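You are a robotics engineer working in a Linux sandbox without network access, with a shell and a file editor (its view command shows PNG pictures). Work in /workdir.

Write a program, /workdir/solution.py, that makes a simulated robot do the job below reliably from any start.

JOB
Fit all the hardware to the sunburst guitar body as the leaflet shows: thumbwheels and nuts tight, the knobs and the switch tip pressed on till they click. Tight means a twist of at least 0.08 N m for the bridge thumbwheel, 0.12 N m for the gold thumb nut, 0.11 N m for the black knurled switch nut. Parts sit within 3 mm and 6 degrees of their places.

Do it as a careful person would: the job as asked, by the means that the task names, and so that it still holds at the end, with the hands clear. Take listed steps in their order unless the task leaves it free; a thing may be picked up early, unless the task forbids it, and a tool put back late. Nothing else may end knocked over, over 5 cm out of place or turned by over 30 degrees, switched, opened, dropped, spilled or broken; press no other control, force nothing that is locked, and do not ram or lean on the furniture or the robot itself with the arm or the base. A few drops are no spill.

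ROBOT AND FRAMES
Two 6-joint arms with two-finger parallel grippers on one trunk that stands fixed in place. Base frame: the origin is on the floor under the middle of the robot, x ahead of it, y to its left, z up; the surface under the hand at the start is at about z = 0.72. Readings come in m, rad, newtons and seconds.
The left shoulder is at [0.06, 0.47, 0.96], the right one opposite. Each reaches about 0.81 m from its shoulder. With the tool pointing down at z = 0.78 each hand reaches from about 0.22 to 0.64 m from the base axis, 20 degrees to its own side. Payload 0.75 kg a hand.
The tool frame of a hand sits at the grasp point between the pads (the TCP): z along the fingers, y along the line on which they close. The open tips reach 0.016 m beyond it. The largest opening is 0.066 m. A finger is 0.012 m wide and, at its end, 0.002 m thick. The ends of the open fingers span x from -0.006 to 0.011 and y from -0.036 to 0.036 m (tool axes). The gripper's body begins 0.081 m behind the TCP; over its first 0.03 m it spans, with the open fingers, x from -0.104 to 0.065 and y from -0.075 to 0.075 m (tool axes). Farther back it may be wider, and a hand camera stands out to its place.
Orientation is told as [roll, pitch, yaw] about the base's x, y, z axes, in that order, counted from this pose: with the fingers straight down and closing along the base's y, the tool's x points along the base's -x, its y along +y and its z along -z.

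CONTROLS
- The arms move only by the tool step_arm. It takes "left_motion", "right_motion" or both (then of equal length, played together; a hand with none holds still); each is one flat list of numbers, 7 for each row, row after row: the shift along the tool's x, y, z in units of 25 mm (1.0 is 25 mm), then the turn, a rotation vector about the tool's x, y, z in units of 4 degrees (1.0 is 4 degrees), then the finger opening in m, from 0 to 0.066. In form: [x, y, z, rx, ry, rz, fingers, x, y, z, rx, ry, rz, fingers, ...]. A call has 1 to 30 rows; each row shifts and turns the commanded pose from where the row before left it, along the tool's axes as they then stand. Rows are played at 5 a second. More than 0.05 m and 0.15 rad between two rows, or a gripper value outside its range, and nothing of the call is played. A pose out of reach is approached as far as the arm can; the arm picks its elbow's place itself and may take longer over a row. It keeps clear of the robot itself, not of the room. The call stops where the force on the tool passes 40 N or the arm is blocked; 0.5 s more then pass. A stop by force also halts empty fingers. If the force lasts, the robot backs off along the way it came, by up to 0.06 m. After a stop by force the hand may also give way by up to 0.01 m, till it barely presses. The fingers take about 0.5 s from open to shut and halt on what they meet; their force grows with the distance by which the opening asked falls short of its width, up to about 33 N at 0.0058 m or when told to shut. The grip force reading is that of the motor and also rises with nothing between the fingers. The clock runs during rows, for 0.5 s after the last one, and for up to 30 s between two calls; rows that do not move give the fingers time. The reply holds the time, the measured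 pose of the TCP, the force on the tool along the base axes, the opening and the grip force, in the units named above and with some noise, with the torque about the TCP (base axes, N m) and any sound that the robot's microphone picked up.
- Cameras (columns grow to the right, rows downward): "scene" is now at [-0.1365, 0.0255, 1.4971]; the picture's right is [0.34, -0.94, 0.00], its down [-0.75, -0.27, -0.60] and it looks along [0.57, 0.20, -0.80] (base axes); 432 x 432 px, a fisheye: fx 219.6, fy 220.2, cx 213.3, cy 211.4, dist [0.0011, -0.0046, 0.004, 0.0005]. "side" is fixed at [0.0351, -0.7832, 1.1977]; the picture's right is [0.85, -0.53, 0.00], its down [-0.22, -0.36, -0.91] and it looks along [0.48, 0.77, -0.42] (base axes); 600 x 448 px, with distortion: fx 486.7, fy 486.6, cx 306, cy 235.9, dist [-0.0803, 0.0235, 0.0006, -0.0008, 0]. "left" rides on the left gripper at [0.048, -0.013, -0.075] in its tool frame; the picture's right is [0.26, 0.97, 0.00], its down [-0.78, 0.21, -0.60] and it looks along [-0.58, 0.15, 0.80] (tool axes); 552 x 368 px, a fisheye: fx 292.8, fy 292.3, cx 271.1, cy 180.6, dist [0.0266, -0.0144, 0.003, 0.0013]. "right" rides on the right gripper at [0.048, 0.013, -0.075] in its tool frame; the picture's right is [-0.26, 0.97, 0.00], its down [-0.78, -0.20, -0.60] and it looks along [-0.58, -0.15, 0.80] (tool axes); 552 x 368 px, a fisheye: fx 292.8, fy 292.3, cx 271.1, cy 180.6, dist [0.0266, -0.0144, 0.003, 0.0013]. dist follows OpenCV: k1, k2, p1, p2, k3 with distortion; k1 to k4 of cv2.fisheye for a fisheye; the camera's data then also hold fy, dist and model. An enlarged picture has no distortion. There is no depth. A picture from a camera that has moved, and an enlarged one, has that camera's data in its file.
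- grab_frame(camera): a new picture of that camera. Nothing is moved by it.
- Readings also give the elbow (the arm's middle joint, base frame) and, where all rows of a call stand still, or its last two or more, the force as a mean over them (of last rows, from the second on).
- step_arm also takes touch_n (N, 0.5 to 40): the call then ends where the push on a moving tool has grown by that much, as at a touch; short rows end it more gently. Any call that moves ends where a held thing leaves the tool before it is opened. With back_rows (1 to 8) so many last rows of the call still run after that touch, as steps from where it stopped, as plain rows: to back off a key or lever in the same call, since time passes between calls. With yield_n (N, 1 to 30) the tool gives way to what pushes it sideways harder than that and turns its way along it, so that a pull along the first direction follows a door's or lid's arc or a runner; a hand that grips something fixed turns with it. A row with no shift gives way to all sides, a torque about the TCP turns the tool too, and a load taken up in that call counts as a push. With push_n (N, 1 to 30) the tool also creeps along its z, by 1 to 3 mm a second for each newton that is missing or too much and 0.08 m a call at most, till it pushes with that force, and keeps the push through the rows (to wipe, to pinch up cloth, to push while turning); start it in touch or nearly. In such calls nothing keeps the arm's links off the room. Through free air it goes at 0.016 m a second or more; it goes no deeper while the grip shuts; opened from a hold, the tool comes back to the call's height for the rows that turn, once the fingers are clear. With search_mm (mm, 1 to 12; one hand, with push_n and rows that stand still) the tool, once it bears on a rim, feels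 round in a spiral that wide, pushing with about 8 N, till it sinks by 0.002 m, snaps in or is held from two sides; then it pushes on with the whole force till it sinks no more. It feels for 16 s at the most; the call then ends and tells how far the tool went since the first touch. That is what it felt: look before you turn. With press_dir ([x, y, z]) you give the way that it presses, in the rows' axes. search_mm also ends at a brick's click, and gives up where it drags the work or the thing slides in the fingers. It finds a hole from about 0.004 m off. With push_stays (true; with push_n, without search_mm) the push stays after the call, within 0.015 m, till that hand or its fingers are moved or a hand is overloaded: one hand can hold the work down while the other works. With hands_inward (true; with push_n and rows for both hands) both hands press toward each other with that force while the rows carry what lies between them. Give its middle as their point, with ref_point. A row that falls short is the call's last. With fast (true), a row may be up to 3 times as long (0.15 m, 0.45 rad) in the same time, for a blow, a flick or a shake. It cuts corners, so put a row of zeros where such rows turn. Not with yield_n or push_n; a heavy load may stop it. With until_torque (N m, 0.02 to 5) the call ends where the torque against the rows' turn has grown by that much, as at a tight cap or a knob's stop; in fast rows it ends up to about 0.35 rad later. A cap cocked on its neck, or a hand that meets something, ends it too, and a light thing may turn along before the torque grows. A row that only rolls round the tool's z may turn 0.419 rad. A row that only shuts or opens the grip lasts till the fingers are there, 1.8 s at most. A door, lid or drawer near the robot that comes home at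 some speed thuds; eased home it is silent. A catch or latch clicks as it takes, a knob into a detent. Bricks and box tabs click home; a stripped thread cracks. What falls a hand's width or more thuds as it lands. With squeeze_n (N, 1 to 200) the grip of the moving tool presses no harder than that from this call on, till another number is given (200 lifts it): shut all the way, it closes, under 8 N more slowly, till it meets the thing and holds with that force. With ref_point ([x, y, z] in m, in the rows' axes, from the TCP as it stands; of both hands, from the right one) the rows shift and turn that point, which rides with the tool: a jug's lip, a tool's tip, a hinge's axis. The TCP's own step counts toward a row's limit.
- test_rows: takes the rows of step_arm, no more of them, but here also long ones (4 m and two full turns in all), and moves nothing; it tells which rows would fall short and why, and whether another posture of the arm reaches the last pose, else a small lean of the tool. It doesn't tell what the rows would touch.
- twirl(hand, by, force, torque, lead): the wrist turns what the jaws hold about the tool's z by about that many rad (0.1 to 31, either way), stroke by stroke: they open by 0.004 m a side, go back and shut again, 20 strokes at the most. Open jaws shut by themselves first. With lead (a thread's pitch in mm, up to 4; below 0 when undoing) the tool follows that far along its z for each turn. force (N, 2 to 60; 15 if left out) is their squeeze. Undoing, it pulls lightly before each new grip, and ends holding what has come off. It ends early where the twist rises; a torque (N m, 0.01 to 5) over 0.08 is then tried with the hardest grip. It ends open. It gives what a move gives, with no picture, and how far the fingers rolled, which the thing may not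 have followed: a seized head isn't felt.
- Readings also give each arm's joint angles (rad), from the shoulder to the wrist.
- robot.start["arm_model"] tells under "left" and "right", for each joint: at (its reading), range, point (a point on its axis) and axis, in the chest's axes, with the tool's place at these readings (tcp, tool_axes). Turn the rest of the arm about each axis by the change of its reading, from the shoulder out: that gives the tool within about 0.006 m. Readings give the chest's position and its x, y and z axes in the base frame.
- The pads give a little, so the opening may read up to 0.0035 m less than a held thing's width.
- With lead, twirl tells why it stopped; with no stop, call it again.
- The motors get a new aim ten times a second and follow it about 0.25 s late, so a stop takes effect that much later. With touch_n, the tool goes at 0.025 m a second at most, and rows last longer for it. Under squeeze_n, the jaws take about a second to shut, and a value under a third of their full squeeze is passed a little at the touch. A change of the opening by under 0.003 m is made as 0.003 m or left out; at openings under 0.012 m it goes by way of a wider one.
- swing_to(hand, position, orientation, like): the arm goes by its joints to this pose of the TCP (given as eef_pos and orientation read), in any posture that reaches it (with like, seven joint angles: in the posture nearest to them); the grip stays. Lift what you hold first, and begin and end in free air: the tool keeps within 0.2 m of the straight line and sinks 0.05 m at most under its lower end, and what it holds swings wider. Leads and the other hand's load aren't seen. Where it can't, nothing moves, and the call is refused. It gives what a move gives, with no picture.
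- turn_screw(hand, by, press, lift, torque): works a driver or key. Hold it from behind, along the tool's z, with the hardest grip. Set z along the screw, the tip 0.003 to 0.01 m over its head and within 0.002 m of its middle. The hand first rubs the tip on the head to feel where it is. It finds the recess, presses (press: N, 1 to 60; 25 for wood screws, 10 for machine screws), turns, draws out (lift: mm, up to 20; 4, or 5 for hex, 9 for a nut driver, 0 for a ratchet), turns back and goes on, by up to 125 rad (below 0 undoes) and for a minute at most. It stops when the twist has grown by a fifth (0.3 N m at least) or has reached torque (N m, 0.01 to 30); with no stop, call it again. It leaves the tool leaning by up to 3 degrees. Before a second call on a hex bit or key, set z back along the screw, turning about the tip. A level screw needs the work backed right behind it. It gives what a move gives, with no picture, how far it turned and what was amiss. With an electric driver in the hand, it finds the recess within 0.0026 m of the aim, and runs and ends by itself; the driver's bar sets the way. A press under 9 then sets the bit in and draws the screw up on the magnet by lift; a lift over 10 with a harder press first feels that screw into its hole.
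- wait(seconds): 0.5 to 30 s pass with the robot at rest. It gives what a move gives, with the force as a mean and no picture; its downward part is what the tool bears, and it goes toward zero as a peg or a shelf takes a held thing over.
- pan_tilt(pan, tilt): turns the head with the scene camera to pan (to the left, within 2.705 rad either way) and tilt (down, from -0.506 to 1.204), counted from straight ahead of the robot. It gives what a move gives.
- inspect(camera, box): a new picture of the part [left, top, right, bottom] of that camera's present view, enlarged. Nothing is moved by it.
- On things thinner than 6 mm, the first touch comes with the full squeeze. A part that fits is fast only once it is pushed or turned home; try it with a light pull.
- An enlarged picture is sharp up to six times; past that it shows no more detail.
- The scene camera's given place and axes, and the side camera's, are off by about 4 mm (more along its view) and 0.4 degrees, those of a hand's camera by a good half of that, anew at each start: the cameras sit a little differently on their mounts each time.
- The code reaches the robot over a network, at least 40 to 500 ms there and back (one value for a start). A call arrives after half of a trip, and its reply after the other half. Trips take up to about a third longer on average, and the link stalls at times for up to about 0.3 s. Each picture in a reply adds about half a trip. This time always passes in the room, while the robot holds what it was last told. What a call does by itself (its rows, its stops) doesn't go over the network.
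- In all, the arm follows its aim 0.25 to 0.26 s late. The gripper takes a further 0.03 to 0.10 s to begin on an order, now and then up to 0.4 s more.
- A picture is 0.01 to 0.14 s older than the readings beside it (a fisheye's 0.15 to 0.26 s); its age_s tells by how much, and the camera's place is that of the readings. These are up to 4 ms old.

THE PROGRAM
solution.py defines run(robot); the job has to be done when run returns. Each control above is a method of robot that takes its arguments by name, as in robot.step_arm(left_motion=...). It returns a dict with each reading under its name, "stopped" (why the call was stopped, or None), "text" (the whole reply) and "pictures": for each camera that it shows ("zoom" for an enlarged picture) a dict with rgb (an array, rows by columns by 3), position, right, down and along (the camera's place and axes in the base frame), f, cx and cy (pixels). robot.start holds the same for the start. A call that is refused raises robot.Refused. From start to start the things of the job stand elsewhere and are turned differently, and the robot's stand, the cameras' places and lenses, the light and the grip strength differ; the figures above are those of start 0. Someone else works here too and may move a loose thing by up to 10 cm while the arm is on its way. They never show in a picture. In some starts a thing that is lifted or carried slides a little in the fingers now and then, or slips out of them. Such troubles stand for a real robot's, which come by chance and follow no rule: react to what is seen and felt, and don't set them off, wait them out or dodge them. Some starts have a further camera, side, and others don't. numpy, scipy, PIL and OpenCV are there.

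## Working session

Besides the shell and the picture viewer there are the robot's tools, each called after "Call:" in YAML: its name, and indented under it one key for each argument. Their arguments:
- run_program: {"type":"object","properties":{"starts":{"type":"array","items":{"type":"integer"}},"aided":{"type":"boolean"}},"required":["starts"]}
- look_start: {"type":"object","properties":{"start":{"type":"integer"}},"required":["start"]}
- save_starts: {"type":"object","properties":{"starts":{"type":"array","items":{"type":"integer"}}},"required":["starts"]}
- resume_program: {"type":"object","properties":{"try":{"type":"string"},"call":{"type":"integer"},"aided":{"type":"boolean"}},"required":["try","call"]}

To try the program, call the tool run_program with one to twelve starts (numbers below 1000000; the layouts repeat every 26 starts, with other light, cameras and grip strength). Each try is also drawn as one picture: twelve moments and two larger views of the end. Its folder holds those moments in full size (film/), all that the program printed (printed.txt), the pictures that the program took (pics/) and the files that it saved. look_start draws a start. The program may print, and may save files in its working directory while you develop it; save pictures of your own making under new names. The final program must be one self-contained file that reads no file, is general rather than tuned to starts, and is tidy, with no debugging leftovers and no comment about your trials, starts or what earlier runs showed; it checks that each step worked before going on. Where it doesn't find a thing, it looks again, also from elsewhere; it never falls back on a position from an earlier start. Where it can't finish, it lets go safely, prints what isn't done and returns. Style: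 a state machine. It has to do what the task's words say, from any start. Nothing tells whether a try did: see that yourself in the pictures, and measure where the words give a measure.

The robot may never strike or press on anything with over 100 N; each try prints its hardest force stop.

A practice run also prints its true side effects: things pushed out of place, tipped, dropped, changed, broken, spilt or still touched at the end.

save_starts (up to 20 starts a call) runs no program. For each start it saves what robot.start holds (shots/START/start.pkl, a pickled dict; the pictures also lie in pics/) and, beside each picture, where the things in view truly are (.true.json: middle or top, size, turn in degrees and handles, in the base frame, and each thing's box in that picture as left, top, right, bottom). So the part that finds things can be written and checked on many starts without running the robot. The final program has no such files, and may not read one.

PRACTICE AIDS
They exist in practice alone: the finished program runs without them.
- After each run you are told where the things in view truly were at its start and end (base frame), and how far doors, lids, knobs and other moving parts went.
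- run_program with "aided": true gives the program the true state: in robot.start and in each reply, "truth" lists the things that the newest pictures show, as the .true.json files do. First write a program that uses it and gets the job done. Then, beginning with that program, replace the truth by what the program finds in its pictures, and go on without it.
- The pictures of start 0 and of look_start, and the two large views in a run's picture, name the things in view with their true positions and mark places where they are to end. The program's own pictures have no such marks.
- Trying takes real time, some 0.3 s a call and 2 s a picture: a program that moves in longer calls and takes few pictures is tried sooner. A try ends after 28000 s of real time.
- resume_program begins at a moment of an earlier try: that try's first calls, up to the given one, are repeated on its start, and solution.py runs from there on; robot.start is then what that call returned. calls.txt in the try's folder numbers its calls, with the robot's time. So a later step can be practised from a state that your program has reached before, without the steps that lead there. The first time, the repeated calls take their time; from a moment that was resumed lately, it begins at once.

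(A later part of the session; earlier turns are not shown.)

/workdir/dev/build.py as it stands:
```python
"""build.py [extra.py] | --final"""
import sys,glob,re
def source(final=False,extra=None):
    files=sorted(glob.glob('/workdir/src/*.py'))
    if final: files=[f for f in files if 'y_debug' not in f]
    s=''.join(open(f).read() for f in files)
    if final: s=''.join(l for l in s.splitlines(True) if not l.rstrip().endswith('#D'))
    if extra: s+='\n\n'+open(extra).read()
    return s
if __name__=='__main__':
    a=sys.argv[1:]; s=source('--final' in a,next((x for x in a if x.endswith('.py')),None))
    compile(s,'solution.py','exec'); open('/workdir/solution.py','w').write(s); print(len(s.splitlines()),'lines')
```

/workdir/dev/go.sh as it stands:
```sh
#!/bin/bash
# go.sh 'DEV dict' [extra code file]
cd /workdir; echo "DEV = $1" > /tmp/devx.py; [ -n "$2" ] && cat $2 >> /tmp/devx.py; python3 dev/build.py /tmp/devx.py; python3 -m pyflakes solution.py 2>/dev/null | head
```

Call:
run_program:
  starts: [125,151,126,127,155,108,114,116,117,124,138,110]

```text
start 125: the program ran to its end; ended at 682 s after 352 calls; force stops 0; side effects: none; picture: runs/032_start125/film.png
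truly, at the start (base frame, m): cream twin-coil pickup middle [0.572, 0.337, 0.742], turned 26.0 degrees; pickup ring middle [0.59, 0.418, 0.733], turned -90.0 degrees; black twin-coil pickup middle [0.475, 0.335, 0.742], turned -90.0 degrees; pickup ring middle [0.475, 0.418, 0.733], turned -90.0 degrees; narrow copper coil middle [0.376, 0.301, 0.742], turned -2.0 degrees; white coil cover middle [0.317, 0.376, 0.736], turned 51.0 degrees; six-saddle bridge middle [0.574, -0.309, 0.736], turned 94.0 degrees; gold tailpiece middle [0.57, -0.365, 0.735], turned -90.0 degrees; cream switch washer middle [0.385, -0.255, 0.738], turned -90.0 degrees; barrel jack middle [0.385, -0.399, 0.743], turned -90.0 degrees; bridge thumbwheel middle [0.483, -0.261, 0.732], turned 92.0 degrees; gold thumb nut middle [0.29, -0.249, 0.726], turned -119.0 degrees; bridge thumbwheel middle [0.292, -0.306, 0.729], turned -97.0 degrees; gold thumb nut middle [0.571, -0.418, 0.735], turned 9.0 degrees; amber speed knob middle [0.588, -0.252, 0.736], turned -141.0 degrees; amber speed knob middle [0.291, -0.352, 0.732], turned 43.0 degrees
truly, at the end (base frame, m): cream twin-coil pickup middle [0.572, 0.337, 0.742], turned 26.0 degrees; pickup ring middle [0.59, 0.418, 0.733], turned -90.0 degrees; black twin-coil pickup middle [0.475, 0.335, 0.742], turned -90.0 degrees; pickup ring middle [0.475, 0.418, 0.733], turned -90.0 degrees; narrow copper coil middle [0.376, 0.301, 0.742], turned -2.0 degrees; white coil cover middle [0.317, 0.376, 0.736], turned 51.0 degrees; six-saddle bridge middle [0.574, -0.309, 0.736], turned 94.0 degrees; gold tailpiece middle [0.57, -0.365, 0.735], turned -90.0 degrees; cream switch washer middle [0.385, -0.255, 0.738], turned -90.0 degrees; barrel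 jack middle [0.385, -0.399, 0.743], turned -90.0 degrees; bridge thumbwheel middle [0.483, -0.261, 0.732], turned 92.0 degrees; gold thumb nut middle [0.29, -0.249, 0.726], turned -119.0 degrees; bridge thumbwheel middle [0.438, 0.129, 0.779], turned 67.0 degrees; gold thumb nut middle [0.571, -0.418, 0.735], turned 9.0 degrees; amber speed knob middle [0.588, -0.252, 0.736], turned -141.0 degrees; amber speed knob middle [0.291, -0.352, 0.732], turned 42.0 degrees
thumbwheel: the hand is held up
Fitted: thumbwheel
All the hardware is fitted.

start 151: the program ran to its end; ended at 650 s after 393 calls; force stops 0; side effects: none; picture: runs/032_start151/film.png
truly, at the start (base frame, m): cream twin-coil pickup middle [0.572, 0.337, 0.742], turned 25.0 degrees; pickup ring middle [0.59, 0.418, 0.733], turned -90.0 degrees; black twin-coil pickup middle [0.475, 0.335, 0.742], turned -90.0 degrees; pickup ring middle [0.475, 0.418, 0.733], turned -90.0 degrees; narrow copper coil middle [0.376, 0.301, 0.742], turned -2.0 degrees; white coil cover middle [0.317, 0.376, 0.736], turned 51.0 degrees; six-saddle bridge middle [0.574, -0.309, 0.736], turned 94.0 degrees; gold tailpiece middle [0.57, -0.365, 0.735], turned -90.0 degrees; cream switch washer middle [0.385, -0.255, 0.738], turned -90.0 degrees; barrel jack middle [0.385, -0.399, 0.743], turned -90.0 degrees; bridge thumbwheel middle [0.483, -0.261, 0.732], turned 92.0 degrees; gold thumb nut middle [0.29, -0.249, 0.726], turned -119.0 degrees; bridge thumbwheel middle [0.292, -0.306, 0.729], turned -97.0 degrees; gold thumb nut middle [0.571, -0.418, 0.735], turned 9.0 degrees; amber speed knob middle [0.588, -0.252, 0.736], turned -141.0 degrees; amber speed knob middle [0.291, -0.352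, 0.732], turned 43.0 degrees
truly, at the end (base frame, m): cream twin-coil pickup middle [0.572, 0.337, 0.742], turned 25.0 degrees; pickup ring middle [0.59, 0.418, 0.733], turned -90.0 degrees; black twin-coil pickup middle [0.475, 0.335, 0.742], turned -90.0 degrees; pickup ring middle [0.475, 0.418, 0.733], turned -90.0 degrees; narrow copper coil middle [0.376, 0.301, 0.742], turned -2.0 degrees; white coil cover middle [0.317, 0.376, 0.736], turned 51.0 degrees; six-saddle bridge middle [0.574, -0.309, 0.736], turned 94.0 degrees; gold tailpiece middle [0.57, -0.365, 0.735], turned -90.0 degrees; cream switch washer middle [0.385, -0.255, 0.738], turned -90.0 degrees; barrel jack middle [0.385, -0.399, 0.743], turned -90.0 degrees; bridge thumbwheel middle [0.483, -0.261, 0.732], turned 92.0 degrees; gold thumb nut middle [0.29, -0.249, 0.726], turned -119.0 degrees; bridge thumbwheel middle [0.438, 0.129, 0.779], turned -47.0 degrees; gold thumb nut middle [0.571, -0.418, 0.735], turned 9.0 degrees; amber speed knob middle [0.588, -0.252, 0.736], turned -141.0 degrees; amber speed knob middle [0.29, -0.352, 0.732], turned 42.0 degrees
thumbwheel: the hand is held up
Fitted: thumbwheel
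All the hardware is fitted.

start 126: the program ran to its end; ended at 611 s after 387 calls; force stops 0; side effects: none; picture: runs/032_start126/film.png
truly, at the start (base frame, m): cream twin-coil pickup middle [0.64, 0.385, 0.742], turned -90.0 degrees; pickup ring middle [0.64, 0.468, 0.733], turned -90.0 degrees; black twin-coil pickup middle [0.374, 0.39, 0.742], turned 7.0 degrees; pickup ring middle [0.525, 0.468, 0.733], turned -90.0 degrees; narrow copper coil middle [0.45, 0.35, 0.742], turned 15.0 degrees; white coil cover middle [0.581, 0.359, 0.736], turned -1.0 degrees; six-saddle bridge middle [0.333, -0.247, 0.727], turned -2.0 degrees; gold tailpiece middle [0.62, -0.315, 0.735], turned -90.0 degrees; cream switch washer middle [0.435, -0.205, 0.738], turned -90.0 degrees; barrel jack middle [0.435, -0.349, 0.743], turned -90.0 degrees; bridge thumbwheel middle [0.637, -0.258, 0.732], turned 63.0 degrees; gold thumb nut middle [0.464, -0.264, 0.735], turned -17.0 degrees; bridge thumbwheel middle [0.432, -0.273, 0.732], turned -177.0 degrees; gold thumb nut middle [0.591, -0.355, 0.735], turned 103.0 degrees; amber speed knob middle [0.593, -0.265, 0.736], turned 27.0 degrees; amber speed knob middle [0.482, -0.301, 0.736], turned 83.0 degrees
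truly, at the end (base frame, m): cream twin-coil pickup middle [0.64, 0.385, 0.742], turned -90.0 degrees; pickup ring middle [0.64, 0.468, 0.733], turned -90.0 degrees; black twin-coil pickup middle [0.374, 0.39, 0.742], turned 7.0 degrees; pickup ring middle [0.525, 0.468, 0.733], turned -90.0 degrees; narrow copper coil middle [0.45, 0.35, 0.742], turned 15.0 degrees; white coil cover middle [0.581, 0.359, 0.736], turned -1.0 degrees; six-saddle bridge middle [0.525, 0.178, 0.783], turned 90.0 degrees; gold tailpiece middle [0.62, -0.315, 0.735], turned -90.0 degrees; cream switch washer middle [0.433, -0.2, 0.738], turned -97.0 degrees; barrel jack middle [0.435, -0.349, 0.743], turned -90.0 degrees; bridge thumbwheel middle [0.637, -0.258, 0.732], turned 63.0 degrees; gold thumb nut middle [0.464, -0.264, 0.735], turned -17.0 degrees; bridge thumbwheel middle [0.432, -0.273, 0.732], turned -177.0 degrees; gold thumb nut middle [0.591, -0.355, 0.735], turned 103.0 degrees; amber speed knob middle [0.593, -0.265, 0.736], turned 27.0 degrees; amber speed knob middle [0.482, -0.301, 0.736], turned 83.0 degrees
Fitted: black knob
Fitted: bridge
All the hardware is fitted.

start 127: the program ran to its end; ended at 325 s after 204 calls; force stops 0; side effects: none; picture: runs/032_start127/film.png
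truly, at the start (base frame, m): cream twin-coil pickup middle [0.565, 0.409, 0.742], turned -170.0 degrees; pickup ring middle [0.59, 0.518, 0.733], turned -90.0 degrees; black twin-coil pickup middle [0.406, 0.418, 0.742], turned 150.0 degrees; pickup ring middle [0.475, 0.518, 0.733], turned -90.0 degrees; narrow copper coil middle [0.317, 0.415, 0.742], turned -135.0 degrees; white coil cover middle [0.396, 0.526, 0.736], turned 179.0 degrees; six-saddle bridge middle [0.57, -0.19, 0.736], turned -90.0 degrees; gold tailpiece middle [0.57, -0.265, 0.735], turned -90.0 degrees; cream switch washer middle [0.385, -0.155, 0.738], turned -90.0 degrees; barrel jack middle [0.479, -0.299, 0.743], turned 65.0 degrees; bridge thumbwheel middle [0.391, -0.197, 0.732], turned 73.0 degrees; gold thumb nut middle [0.486, -0.155, 0.735], turned 77.0 degrees; bridge thumbwheel middle [0.423, -0.261, 0.732], turned -63.0 degrees; gold thumb nut middle [0.557, -0.32, 0.735], turned -80.0 degrees; amber speed knob middle [0.335, -0.155, 0.736], turned -90.0 degrees; amber speed knob middle [0.308, -0.199, 0.736], turned 3.0 degrees
truly, at the end (base frame, m): cream twin-coil pickup middle [0.565, 0.409, 0.742], turned -170.0 degrees; pickup ring middle [0.59, 0.518, 0.733], turned -90.0 degrees; black twin-coil pickup middle [0.406, 0.418, 0.742], turned 150.0 degrees; pickup ring middle [0.475, 0.518, 0.733], turned -90.0 degrees; narrow copper coil middle [0.317, 0.415, 0.742], turned -135.0 degrees; white coil cover middle [0.396, 0.526, 0.736], turned 179.0 degrees; six-saddle bridge middle [0.57, -0.19, 0.736], turned -90.0 degrees; gold tailpiece middle [0.57, -0.265, 0.735], turned -90.0 degrees; cream switch washer middle [0.385, -0.155, 0.738], turned -90.0 degrees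; barrel jack middle [0.479, -0.299, 0.743], turned 65.0 degrees; bridge thumbwheel middle [0.391, -0.197, 0.732], turned 73.0 degrees; gold thumb nut middle [0.486, -0.155, 0.735], turned 77.0 degrees; bridge thumbwheel middle [0.423, -0.261, 0.732], turned -63.0 degrees; gold thumb nut middle [0.557, -0.32, 0.735], turned -80.0 degrees; amber speed knob middle [0.335, -0.155, 0.736], turned -90.0 degrees; amber speed knob middle [0.308, -0.199, 0.736], turned 3.0 degrees
Fitted: black knob
Fitted: black knob
All the hardware is fitted.

start 155: the program ran to its end; ended at 634 s after 331 calls; force stops 1, the hardest at 44 N; side effects: gt lock1 is still touched; picture: runs/032_start155/film.png
truly, at the start (base frame, m): cream twin-coil pickup middle [0.49, 0.435, 0.742], turned -90.0 degrees; pickup ring middle [0.49, 0.518, 0.733], turned -90.0 degrees; black twin-coil pickup middle [0.407, 0.461, 0.742], turned -90.0 degrees; pickup ring middle [0.375, 0.518, 0.733], turned -90.0 degrees; narrow copper coil middle [0.331, 0.442, 0.742], turned -146.0 degrees; white coil cover middle [0.243, 0.487, 0.736], turned 53.0 degrees; six-saddle bridge middle [0.473, -0.173, 0.736], turned -87.0 degrees; gold tailpiece middle [0.51, -0.262, 0.735], turned 132.0 degrees; cream switch washer middle [0.285, -0.155, 0.738], turned -90.0 degrees; barrel jack middle [0.42, -0.288, 0.743], turned 11.0 degrees; bridge thumbwheel middle [0.301, -0.188, 0.732], turned 158.0 degrees; gold thumb nut middle [0.38, -0.26, 0.735], turned -67.0 degrees; bridge thumbwheel middle [0.397, -0.18, 0.732], turned -135.0 degrees; gold thumb nut middle [0.218, -0.342, 0.727], turned 176.0 degrees; amber speed knob middle [0.235, -0.155, 0.736], turned -90.0 degrees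; amber speed knob middle [0.187, -0.204, 0.727], turned 122.0 degrees
truly, at the end (base frame, m): cream twin-coil pickup middle [0.49, 0.435, 0.742], turned -90.0 degrees; pickup ring middle [0.49, 0.518, 0.733], turned -90.0 degrees; black twin-coil pickup middle [0.407, 0.461, 0.742], turned -90.0 degrees; pickup ring middle [0.375, 0.518, 0.733], turned -90.0 degrees; narrow copper coil middle [0.331, 0.442, 0.742], turned -146.0 degrees; white coil cover middle [0.243, 0.487, 0.736], turned 53.0 degrees; six-saddle bridge middle [0.473, -0.173, 0.736], turned -87.0 degrees; gold tailpiece middle [0.371, 0.275, 0.783], turned -89.0 degrees; cream switch washer middle [0.285, -0.155, 0.738], turned -90.0 degrees; barrel jack middle [0.471, -0.279, 0.743], turned 12.0 degrees; bridge thumbwheel middle [0.301, -0.188, 0.732], turned 158.0 degrees; gold thumb nut middle [0.38, -0.26, 0.735], turned -67.0 degrees; bridge thumbwheel middle [0.397, -0.18, 0.732], turned -135.0 degrees; gold thumb nut middle [0.33, 0.275, 0.796], turned 56.0 degrees; amber speed knob middle [0.235, -0.155, 0.736], turned -90.0 degrees; amber speed knob middle [0.187, -0.204, 0.727], turned 122.0 degrees
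Fitted: tailpiece
thumb nut: the hand is held up
thumb nut: stopped in row 1 (right hand): the force on the tool passed its limit at 44 N (the readings are from after the stop); the commanded pose is now the measured one
thumb nut: the fingers do not get round the part
time up

start 108: the program ran to its end; ended at 311 s after 158 calls; force stops 0; side effects: none; picture: runs/032_start108/film.png
truly, at the start (base frame, m): cream twin-coil pickup middle [0.687, 0.208, 0.742], turned 76.0 degrees; pickup ring middle [0.69, 0.318, 0.733], turned -90.0 degrees; black twin-coil pickup middle [0.534, 0.24, 0.742], turned 4.0 degrees; pickup ring middle [0.575, 0.318, 0.733], turned -90.0 degrees; narrow copper coil middle [0.461, 0.211, 0.742], turned 92.0 degrees; white coil cover middle [0.445, 0.334, 0.736], turned -113.0 degrees; six-saddle bridge middle [0.623, -0.367, 0.736], turned -94.0 degrees; gold tailpiece middle [0.67, -0.465, 0.735], turned -90.0 degrees; cream switch washer middle [0.485, -0.355, 0.738], turned -90.0 degrees; barrel jack middle [0.664, -0.521, 0.743], turned 175.0 degrees; bridge thumbwheel middle [0.638, -0.429, 0.732], turned -29.0 degrees; gold thumb nut middle [0.452, -0.415, 0.735], turned 13.0 degrees; bridge thumbwheel middle [0.696, -0.363, 0.732], turned -122.0 degrees; gold thumb nut middle [0.578, -0.493, 0.735], turned -92.0 degrees; amber speed knob middle [0.392, -0.354, 0.732], turned 68.0 degrees; amber speed knob middle [0.457, -0.456, 0.736], turned -29.0 degrees
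truly, at the end (base frame, m): cream twin-coil pickup middle [0.687, 0.208, 0.742], turned 76.0 degrees; pickup ring middle [0.69, 0.318, 0.733], turned -90.0 degrees; black twin-coil pickup middle [0.534, 0.24, 0.742], turned 3.0 degrees; pickup ring middle [0.575, 0.318, 0.733], turned -90.0 degrees; narrow copper coil middle [0.461, 0.211, 0.742], turned 92.0 degrees; white coil cover middle [0.445, 0.334, 0.736], turned -113.0 degrees; six-saddle bridge middle [0.623, -0.367, 0.736], turned -94.0 degrees; gold tailpiece middle [0.67, -0.465, 0.735], turned -90.0 degrees; cream switch washer middle [0.485, -0.355, 0.738], turned -90.0 degrees; barrel jack middle [0.664, -0.521, 0.743], turned 175.0 degrees; bridge thumbwheel middle [0.638, -0.429, 0.732], turned -29.0 degrees; gold thumb nut middle [0.452, -0.415, 0.735], turned 13.0 degrees; bridge thumbwheel middle [0.696, -0.363, 0.732], turned -122.0 degrees; gold thumb nut middle [0.578, -0.493, 0.735], turned -92.0 degrees; amber speed knob middle [0.487, -0.025, 0.784], turned -64.0 degrees; amber speed knob middle [0.457, -0.456, 0.736], turned -29.0 degrees
Fitted: black knob
Fitted: amber knob
All the hardware is fitted.

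start 114: the program ran to its end; ended at 366 s after 214 calls; force stops 0; side effects: none; picture: runs/032_start114/film.png
truly, at the start (base frame, m): cream twin-coil pickup middle [0.516, 0.392, 0.742], turned -91.0 degrees; pickup ring middle [0.54, 0.468, 0.733], turned -90.0 degrees; black twin-coil pickup middle [0.398, 0.362, 0.742], turned -81.0 degrees; pickup ring middle [0.403, 0.47, 0.733], turned 166.0 degrees; narrow copper coil middle [0.323, 0.407, 0.742], turned 174.0 degrees; white coil cover middle [0.267, 0.379, 0.736], turned 42.0 degrees; six-saddle bridge middle [0.483, -0.262, 0.736], turned -112.0 degrees; gold tailpiece middle [0.52, -0.315, 0.735], turned -90.0 degrees; cream switch washer middle [0.335, -0.205, 0.738], turned -90.0 degrees; barrel jack middle [0.337, -0.366, 0.743], turned -168.0 degrees; bridge thumbwheel middle [0.409, -0.251, 0.732], turned 102.0 degrees; gold thumb nut middle [0.238, -0.265, 0.726], turned -126.0 degrees; bridge thumbwheel middle [0.447, -0.208, 0.732], turned -12.0 degrees; gold thumb nut middle [0.299, -0.333, 0.735], turned -27.0 degrees; amber speed knob middle [0.285, -0.205, 0.736], turned -90.0 degrees; amber speed knob middle [0.229, -0.199, 0.732], turned -88.0 degrees
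truly, at the end (base frame, m): cream twin-coil pickup middle [0.516, 0.392, 0.742], turned -92.0 degrees; pickup ring middle [0.54, 0.468, 0.733], turned -90.0 degrees; black twin-coil pickup middle [0.398, 0.362, 0.742], turned -81.0 degrees; pickup ring middle [0.403, 0.47, 0.733], turned 166.0 degrees; narrow copper coil middle [0.323, 0.407, 0.742], turned 174.0 degrees; white coil cover middle [0.267, 0.379, 0.736], turned 42.0 degrees; six-saddle bridge middle [0.483, -0.262, 0.736], turned -113.0 degrees; gold tailpiece middle [0.52, -0.315, 0.735], turned -90.0 degrees; cream switch washer middle [0.335, -0.205, 0.738], turned -90.0 degrees; barrel jack middle [0.337, -0.366, 0.743], turned -168.0 degrees; bridge thumbwheel middle [0.409, -0.251, 0.732], turned 101.0 degrees; gold thumb nut middle [0.238, -0.265, 0.726], turned -126.0 degrees; bridge thumbwheel middle [0.447, -0.208, 0.732], turned -12.0 degrees; gold thumb nut middle [0.299, -0.333, 0.735], turned -28.0 degrees; amber speed knob middle [0.333, 0.195, 0.784], turned -43.0 degrees; black speed knob middle [0.357, -0.291, 0.736], turned -58.0 degrees
Fitted: amber knob
Fitted: amber knob
All the hardware is fitted.

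start 116: the program ran to its end; ended at 309 s after 183 calls; force stops 0; side effects: none; picture: runs/032_start116/film.png
truly, at the start (base frame, m): cream twin-coil pickup middle [0.613, 0.291, 0.742], turned -149.0 degrees; pickup ring middle [0.64, 0.368, 0.733], turned -90.0 degrees; black twin-coil pickup middle [0.478, 0.264, 0.742], turned 166.0 degrees; pickup ring middle [0.471, 0.363, 0.733], turned 64.0 degrees; narrow copper coil middle [0.369, 0.275, 0.742], turned 14.0 degrees; white coil cover middle [0.38, 0.37, 0.736], turned 8.0 degrees; six-saddle bridge middle [0.659, -0.318, 0.736], turned 74.0 degrees; gold tailpiece middle [0.658, -0.38, 0.735], turned 115.0 degrees; cream switch washer middle [0.435, -0.305, 0.738], turned -90.0 degrees; barrel jack middle [0.539, -0.495, 0.729], turned -163.0 degrees; bridge thumbwheel middle [0.399, -0.355, 0.732], turned -16.0 degrees; gold thumb nut middle [0.462, -0.421, 0.735], turned 99.0 degrees; bridge thumbwheel middle [0.339, -0.333, 0.723], turned 38.0 degrees; gold thumb nut middle [0.621, -0.448, 0.735], turned -64.0 degrees; amber speed knob middle [0.385, -0.305, 0.736], turned -90.0 degrees; amber speed knob middle [0.332, -0.421, 0.727], turned 14.0 degrees
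truly, at the end (base frame, m): cream twin-coil pickup middle [0.613, 0.291, 0.742], turned -149.0 degrees; pickup ring middle [0.64, 0.368, 0.733], turned -90.0 degrees; black twin-coil pickup middle [0.478, 0.264, 0.742], turned 166.0 degrees; pickup ring middle [0.471, 0.363, 0.733], turned 64.0 degrees; narrow copper coil middle [0.369, 0.275, 0.742], turned 14.0 degrees; white coil cover middle [0.38, 0.37, 0.736], turned 8.0 degrees; six-saddle bridge middle [0.659, -0.318, 0.736], turned 74.0 degrees; gold tailpiece middle [0.658, -0.38, 0.735], turned 115.0 degrees; cream switch washer middle [0.435, -0.305, 0.738], turned -90.0 degrees; barrel jack middle [0.436, 0.161, 0.77], turned 45.0 degrees; bridge thumbwheel middle [0.399, -0.355, 0.732], turned -16.0 degrees; gold thumb nut middle [0.462, -0.421, 0.735], turned 99.0 degrees; bridge thumbwheel middle [0.339, -0.333, 0.723], turned 38.0 degrees; gold thumb nut middle [0.621, -0.448, 0.735], turned -64.0 degrees; amber speed knob middle [0.385, -0.305, 0.736], turned -90.0 degrees; amber speed knob middle [0.332, -0.421, 0.727], turned 14.0 degrees
Fitted: black knob
Fitted: jack
All the hardware is fitted.

start 117: the program ran to its end; ended at 430 s after 275 calls; force stops 1, the hardest at 40 N; side effects: none; picture: runs/032_start117/film.png
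truly, at the start (base frame, m): cream twin-coil pickup middle [0.563, 0.253, 0.742], turned -126.0 degrees; pickup ring middle [0.59, 0.368, 0.733], turned -90.0 degrees; black twin-coil pickup middle [0.452, 0.296, 0.742], turned 75.0 degrees; pickup ring middle [0.475, 0.368, 0.733], turned -90.0 degrees; narrow copper coil middle [0.323, 0.283, 0.742], turned 69.0 degrees; white coil cover middle [0.336, 0.386, 0.736], turned 43.0 degrees; six-saddle bridge middle [0.592, -0.327, 0.736], turned -88.0 degrees; gold tailpiece middle [0.57, -0.415, 0.735], turned -90.0 degrees; cream switch washer middle [0.385, -0.305, 0.738], turned -90.0 degrees; barrel jack middle [0.419, -0.495, 0.729], turned 167.0 degrees; bridge thumbwheel middle [0.373, -0.342, 0.732], turned 161.0 degrees; gold thumb nut middle [0.599, -0.362, 0.735], turned 103.0 degrees; bridge thumbwheel middle [0.287, -0.385, 0.723], turned -81.0 degrees; gold thumb nut middle [0.474, -0.445, 0.735], turned -42.0 degrees; amber speed knob middle [0.528, -0.37, 0.736], turned 87.0 degrees; amber speed knob middle [0.335, -0.401, 0.736], turned -90.0 degrees
truly, at the end (base frame, m): cream twin-coil pickup middle [0.563, 0.253, 0.742], turned -126.0 degrees; pickup ring middle [0.59, 0.368, 0.733], turned -90.0 degrees; black twin-coil pickup middle [0.452, 0.296, 0.742], turned 75.0 degrees; pickup ring middle [0.475, 0.368, 0.733], turned -90.0 degrees; narrow copper coil middle [0.323, 0.283, 0.742], turned 69.0 degrees; white coil cover middle [0.336, 0.386, 0.736], turned 43.0 degrees; six-saddle bridge middle [0.592, -0.327, 0.736], turned -88.0 degrees; gold tailpiece middle [0.57, -0.415, 0.735], turned -90.0 degrees; cream switch washer middle [0.56, -0.116, 0.775], turned -128.0 degrees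; barrel jack middle [0.387, 0.161, 0.77], turned -30.0 degrees; bridge thumbwheel middle [0.373, -0.342, 0.732], turned 161.0 degrees; gold thumb nut middle [0.599, -0.362, 0.735], turned 103.0 degrees; bridge thumbwheel middle [0.287, -0.385, 0.723], turned -81.0 degrees; gold thumb nut middle [0.474, -0.445, 0.735], turned -42.0 degrees; amber speed knob middle [0.528, -0.37, 0.736], turned 87.0 degrees; amber speed knob middle [0.335, -0.401, 0.736], turned -90.0 degrees
Fitted: jack
Fitted: washer
switch tip: stopped in row 1 (right hand): the force on the tool passed its limit at 40 N (the readings are from after the stop); the commanded pose is now the measured one
Fitted: switch tip
All the hardware is fitted.

start 124: the program ran to its end; ended at 554 s after 316 calls; force stops 0; side effects: none; picture: runs/032_start124/film.png
truly, at the start (base frame, m): cream twin-coil pickup middle [0.657, 0.342, 0.742], turned 33.0 degrees; pickup ring middle [0.64, 0.418, 0.733], turned -90.0 degrees; black twin-coil pickup middle [0.548, 0.322, 0.742], turned 161.0 degrees; pickup ring middle [0.525, 0.418, 0.733], turned -90.0 degrees; narrow copper coil middle [0.395, 0.304, 0.742], turned 110.0 degrees; white coil cover middle [0.435, 0.398, 0.736], turned 5.0 degrees; six-saddle bridge middle [0.62, -0.29, 0.736], turned -90.0 degrees; gold tailpiece middle [0.62, -0.365, 0.735], turned -90.0 degrees; cream switch washer middle [0.435, -0.255, 0.738], turned -90.0 degrees; barrel jack middle [0.41, -0.391, 0.743], turned -30.0 degrees; bridge thumbwheel middle [0.537, -0.267, 0.732], turned -144.0 degrees; gold thumb nut middle [0.337, -0.298, 0.726], turned -65.0 degrees; bridge thumbwheel middle [0.365, -0.261, 0.732], turned 96.0 degrees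; gold thumb nut middle [0.472, -0.391, 0.735], turned 144.0 degrees; amber speed knob middle [0.33, -0.347, 0.732], turned -82.0 degrees; amber speed knob middle [0.425, -0.371, 0.736], turned 4.0 degrees
truly, at the end (base frame, m): cream twin-coil pickup middle [0.657, 0.342, 0.742], turned 33.0 degrees; pickup ring middle [0.64, 0.418, 0.733], turned -90.0 degrees; black twin-coil pickup middle [0.548, 0.322, 0.742], turned 161.0 degrees; pickup ring middle [0.525, 0.418, 0.733], turned -90.0 degrees; narrow copper coil middle [0.395, 0.304, 0.742], turned 110.0 degrees; white coil cover middle [0.435, 0.398, 0.736], turned 5.0 degrees; six-saddle bridge middle [0.62, -0.29, 0.736], turned -90.0 degrees; gold tailpiece middle [0.62, -0.365, 0.735], turned -90.0 degrees; cream switch washer middle [0.435, -0.255, 0.738], turned -90.0 degrees; barrel jack middle [0.41, -0.391, 0.743], turned -30.0 degrees; bridge thumbwheel middle [0.537, -0.267, 0.732], turned -144.0 degrees; gold thumb nut middle [0.337, -0.298, 0.726], turned -65.0 degrees; bridge thumbwheel middle [0.365, -0.261, 0.732], turned 96.0 degrees; gold thumb nut middle [0.472, -0.391, 0.735], turned 144.0 degrees; amber speed knob middle [0.437, 0.075, 0.784], turned 159.0 degrees; amber speed knob middle [0.425, -0.371, 0.736], turned 4.0 degrees
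Fitted: amber knob
Fitted: black knob
All the hardware is fitted.

start 138: the program ran to its end; ended at 916 s after 484 calls; force stops 0; side effects: none; picture: runs/032_start138/film.png
truly, at the start (base frame, m): cream twin-coil pickup middle [0.64, 0.285, 0.742], turned -90.0 degrees; pickup ring middle [0.64, 0.368, 0.733], turned -90.0 degrees; black twin-coil pickup middle [0.433, 0.238, 0.742], turned -89.0 degrees; pickup ring middle [0.504, 0.373, 0.733], turned -19.0 degrees; narrow copper coil middle [0.401, 0.305, 0.742], turned 119.0 degrees; white coil cover middle [0.514, 0.259, 0.736], turned -39.0 degrees; six-saddle bridge middle [0.62, -0.34, 0.736], turned -90.0 degrees; gold tailpiece middle [0.659, -0.413, 0.735], turned -14.0 degrees; cream switch washer middle [0.435, -0.305, 0.738], turned -90.0 degrees; barrel jack middle [0.608, -0.453, 0.743], turned -173.0 degrees; bridge thumbwheel middle [0.332, -0.398, 0.723], turned 138.0 degrees; gold thumb nut middle [0.553, -0.295, 0.735], turned -90.0 degrees; bridge thumbwheel middle [0.497, -0.395, 0.732], turned -113.0 degrees; gold thumb nut middle [0.426, -0.475, 0.735], turned -128.0 degrees; amber speed knob middle [0.34, -0.301, 0.732], turned 109.0 degrees; amber speed knob middle [0.427, -0.419, 0.736], turned 51.0 degrees
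truly, at the end (base frame, m): cream twin-coil pickup middle [0.64, 0.285, 0.742], turned -90.0 degrees; pickup ring middle [0.64, 0.368, 0.733], turned -90.0 degrees; black twin-coil pickup middle [0.433, 0.238, 0.742], turned -89.0 degrees; pickup ring middle [0.504, 0.373, 0.733], turned -19.0 degrees; narrow copper coil middle [0.449, -0.069, 0.782], turned 107.0 degrees; white coil cover middle [0.514, 0.259, 0.736], turned -39.0 degrees; six-saddle bridge middle [0.525, 0.078, 0.783], turned -90.0 degrees; gold tailpiece middle [0.659, -0.413, 0.735], turned -14.0 degrees; cream switch washer middle [0.435, -0.305, 0.738], turned -90.0 degrees; barrel jack middle [0.608, -0.453, 0.743], turned -173.0 degrees; bridge thumbwheel middle [0.332, -0.398, 0.723], turned 138.0 degrees; gold thumb nut middle [0.553, -0.295, 0.735], turned -90.0 degrees; bridge thumbwheel middle [0.497, -0.395, 0.732], turned -113.0 degrees; gold thumb nut middle [0.426, -0.475, 0.735], turned -128.0 degrees; amber speed knob middle [0.34, -0.301, 0.732], turned 109.0 degrees; amber speed knob middle [0.427, -0.419, 0.736], turned 51.0 degrees
copper coil: the fingers do not get round the part
copper coil: dev drop
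copper coil: the fingers closed on 0 mm, not on 16 mm
copper coil: stopped in row 4 (left hand): the held thing left the tool; the commanded pose is now the measured one
copper coil: stopped in row 6 (right hand): the held thing left the tool; the commanded pose is now the measured one
Not done: copper coil, bridge
bridge: dev drop
Fitted: bridge
All the hardware is fitted.

start 110: the program ran to its end; ended at 653 s after 344 calls; force stops 0; side effects: gt nut is still touched; picture: runs/032_start110/film.png
truly, at the start (base frame, m): cream twin-coil pickup middle [0.618, 0.382, 0.742], turned -69.0 degrees; pickup ring middle [0.572, 0.46, 0.733], turned 79.0 degrees; black twin-coil pickup middle [0.525, 0.385, 0.742], turned -90.0 degrees; pickup ring middle [0.458, 0.48, 0.733], turned -11.0 degrees; narrow copper coil middle [0.366, 0.366, 0.742], turned -106.0 degrees; white coil cover middle [0.389, 0.45, 0.736], turned 8.0 degrees; six-saddle bridge middle [0.62, -0.24, 0.736], turned -90.0 degrees; gold tailpiece middle [0.638, -0.321, 0.735], turned -30.0 degrees; cream switch washer middle [0.435, -0.205, 0.738], turned -90.0 degrees; barrel jack middle [0.548, -0.344, 0.743], turned -79.0 degrees; bridge thumbwheel middle [0.466, -0.249, 0.732], turned 171.0 degrees; gold thumb nut middle [0.341, -0.224, 0.726], turned 48.0 degrees; bridge thumbwheel middle [0.492, -0.286, 0.732], turned -177.0 degrees; gold thumb nut middle [0.503, -0.357, 0.735], turned 35.0 degrees; amber speed knob middle [0.582, -0.199, 0.736], turned -174.0 degrees; amber speed knob middle [0.402, -0.264, 0.736], turned -57.0 degrees
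truly, at the end (base frame, m): cream twin-coil pickup middle [0.618, 0.382, 0.742], turned -69.0 degrees; pickup ring middle [0.572, 0.46, 0.733], turned 79.0 degrees; black twin-coil pickup middle [0.525, 0.385, 0.742], turned -90.0 degrees; pickup ring middle [0.458, 0.48, 0.733], turned -11.0 degrees; narrow copper coil middle [0.366, 0.366, 0.742], turned -106.0 degrees; white coil cover middle [0.389, 0.45, 0.736], turned 8.0 degrees; six-saddle bridge middle [0.62, -0.24, 0.736], turned -90.0 degrees; gold tailpiece middle [0.638, -0.321, 0.735], turned -30.0 degrees; cream switch washer middle [0.608, -0.018, 0.775], turned -174.0 degrees; barrel jack middle [0.548, -0.344, 0.743], turned -79.0 degrees; bridge thumbwheel middle [0.466, -0.249, 0.732], turned 171.0 degrees; gold thumb nut middle [0.341, -0.224, 0.726], turned 48.0 degrees; bridge thumbwheel middle [0.488, 0.177, 0.779], turned -58.0 degrees; gold thumb nut middle [0.503, -0.357, 0.735], turned 35.0 degrees; amber speed knob middle [0.582, -0.199, 0.736], turned -174.0 degrees; amber speed knob middle [0.402, -0.264, 0.736], turned -57.0 degrees
thumbwheel: dev drop
Fitted: thumbwheel
Fitted: washer
switch nut: dev drop
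time up
```

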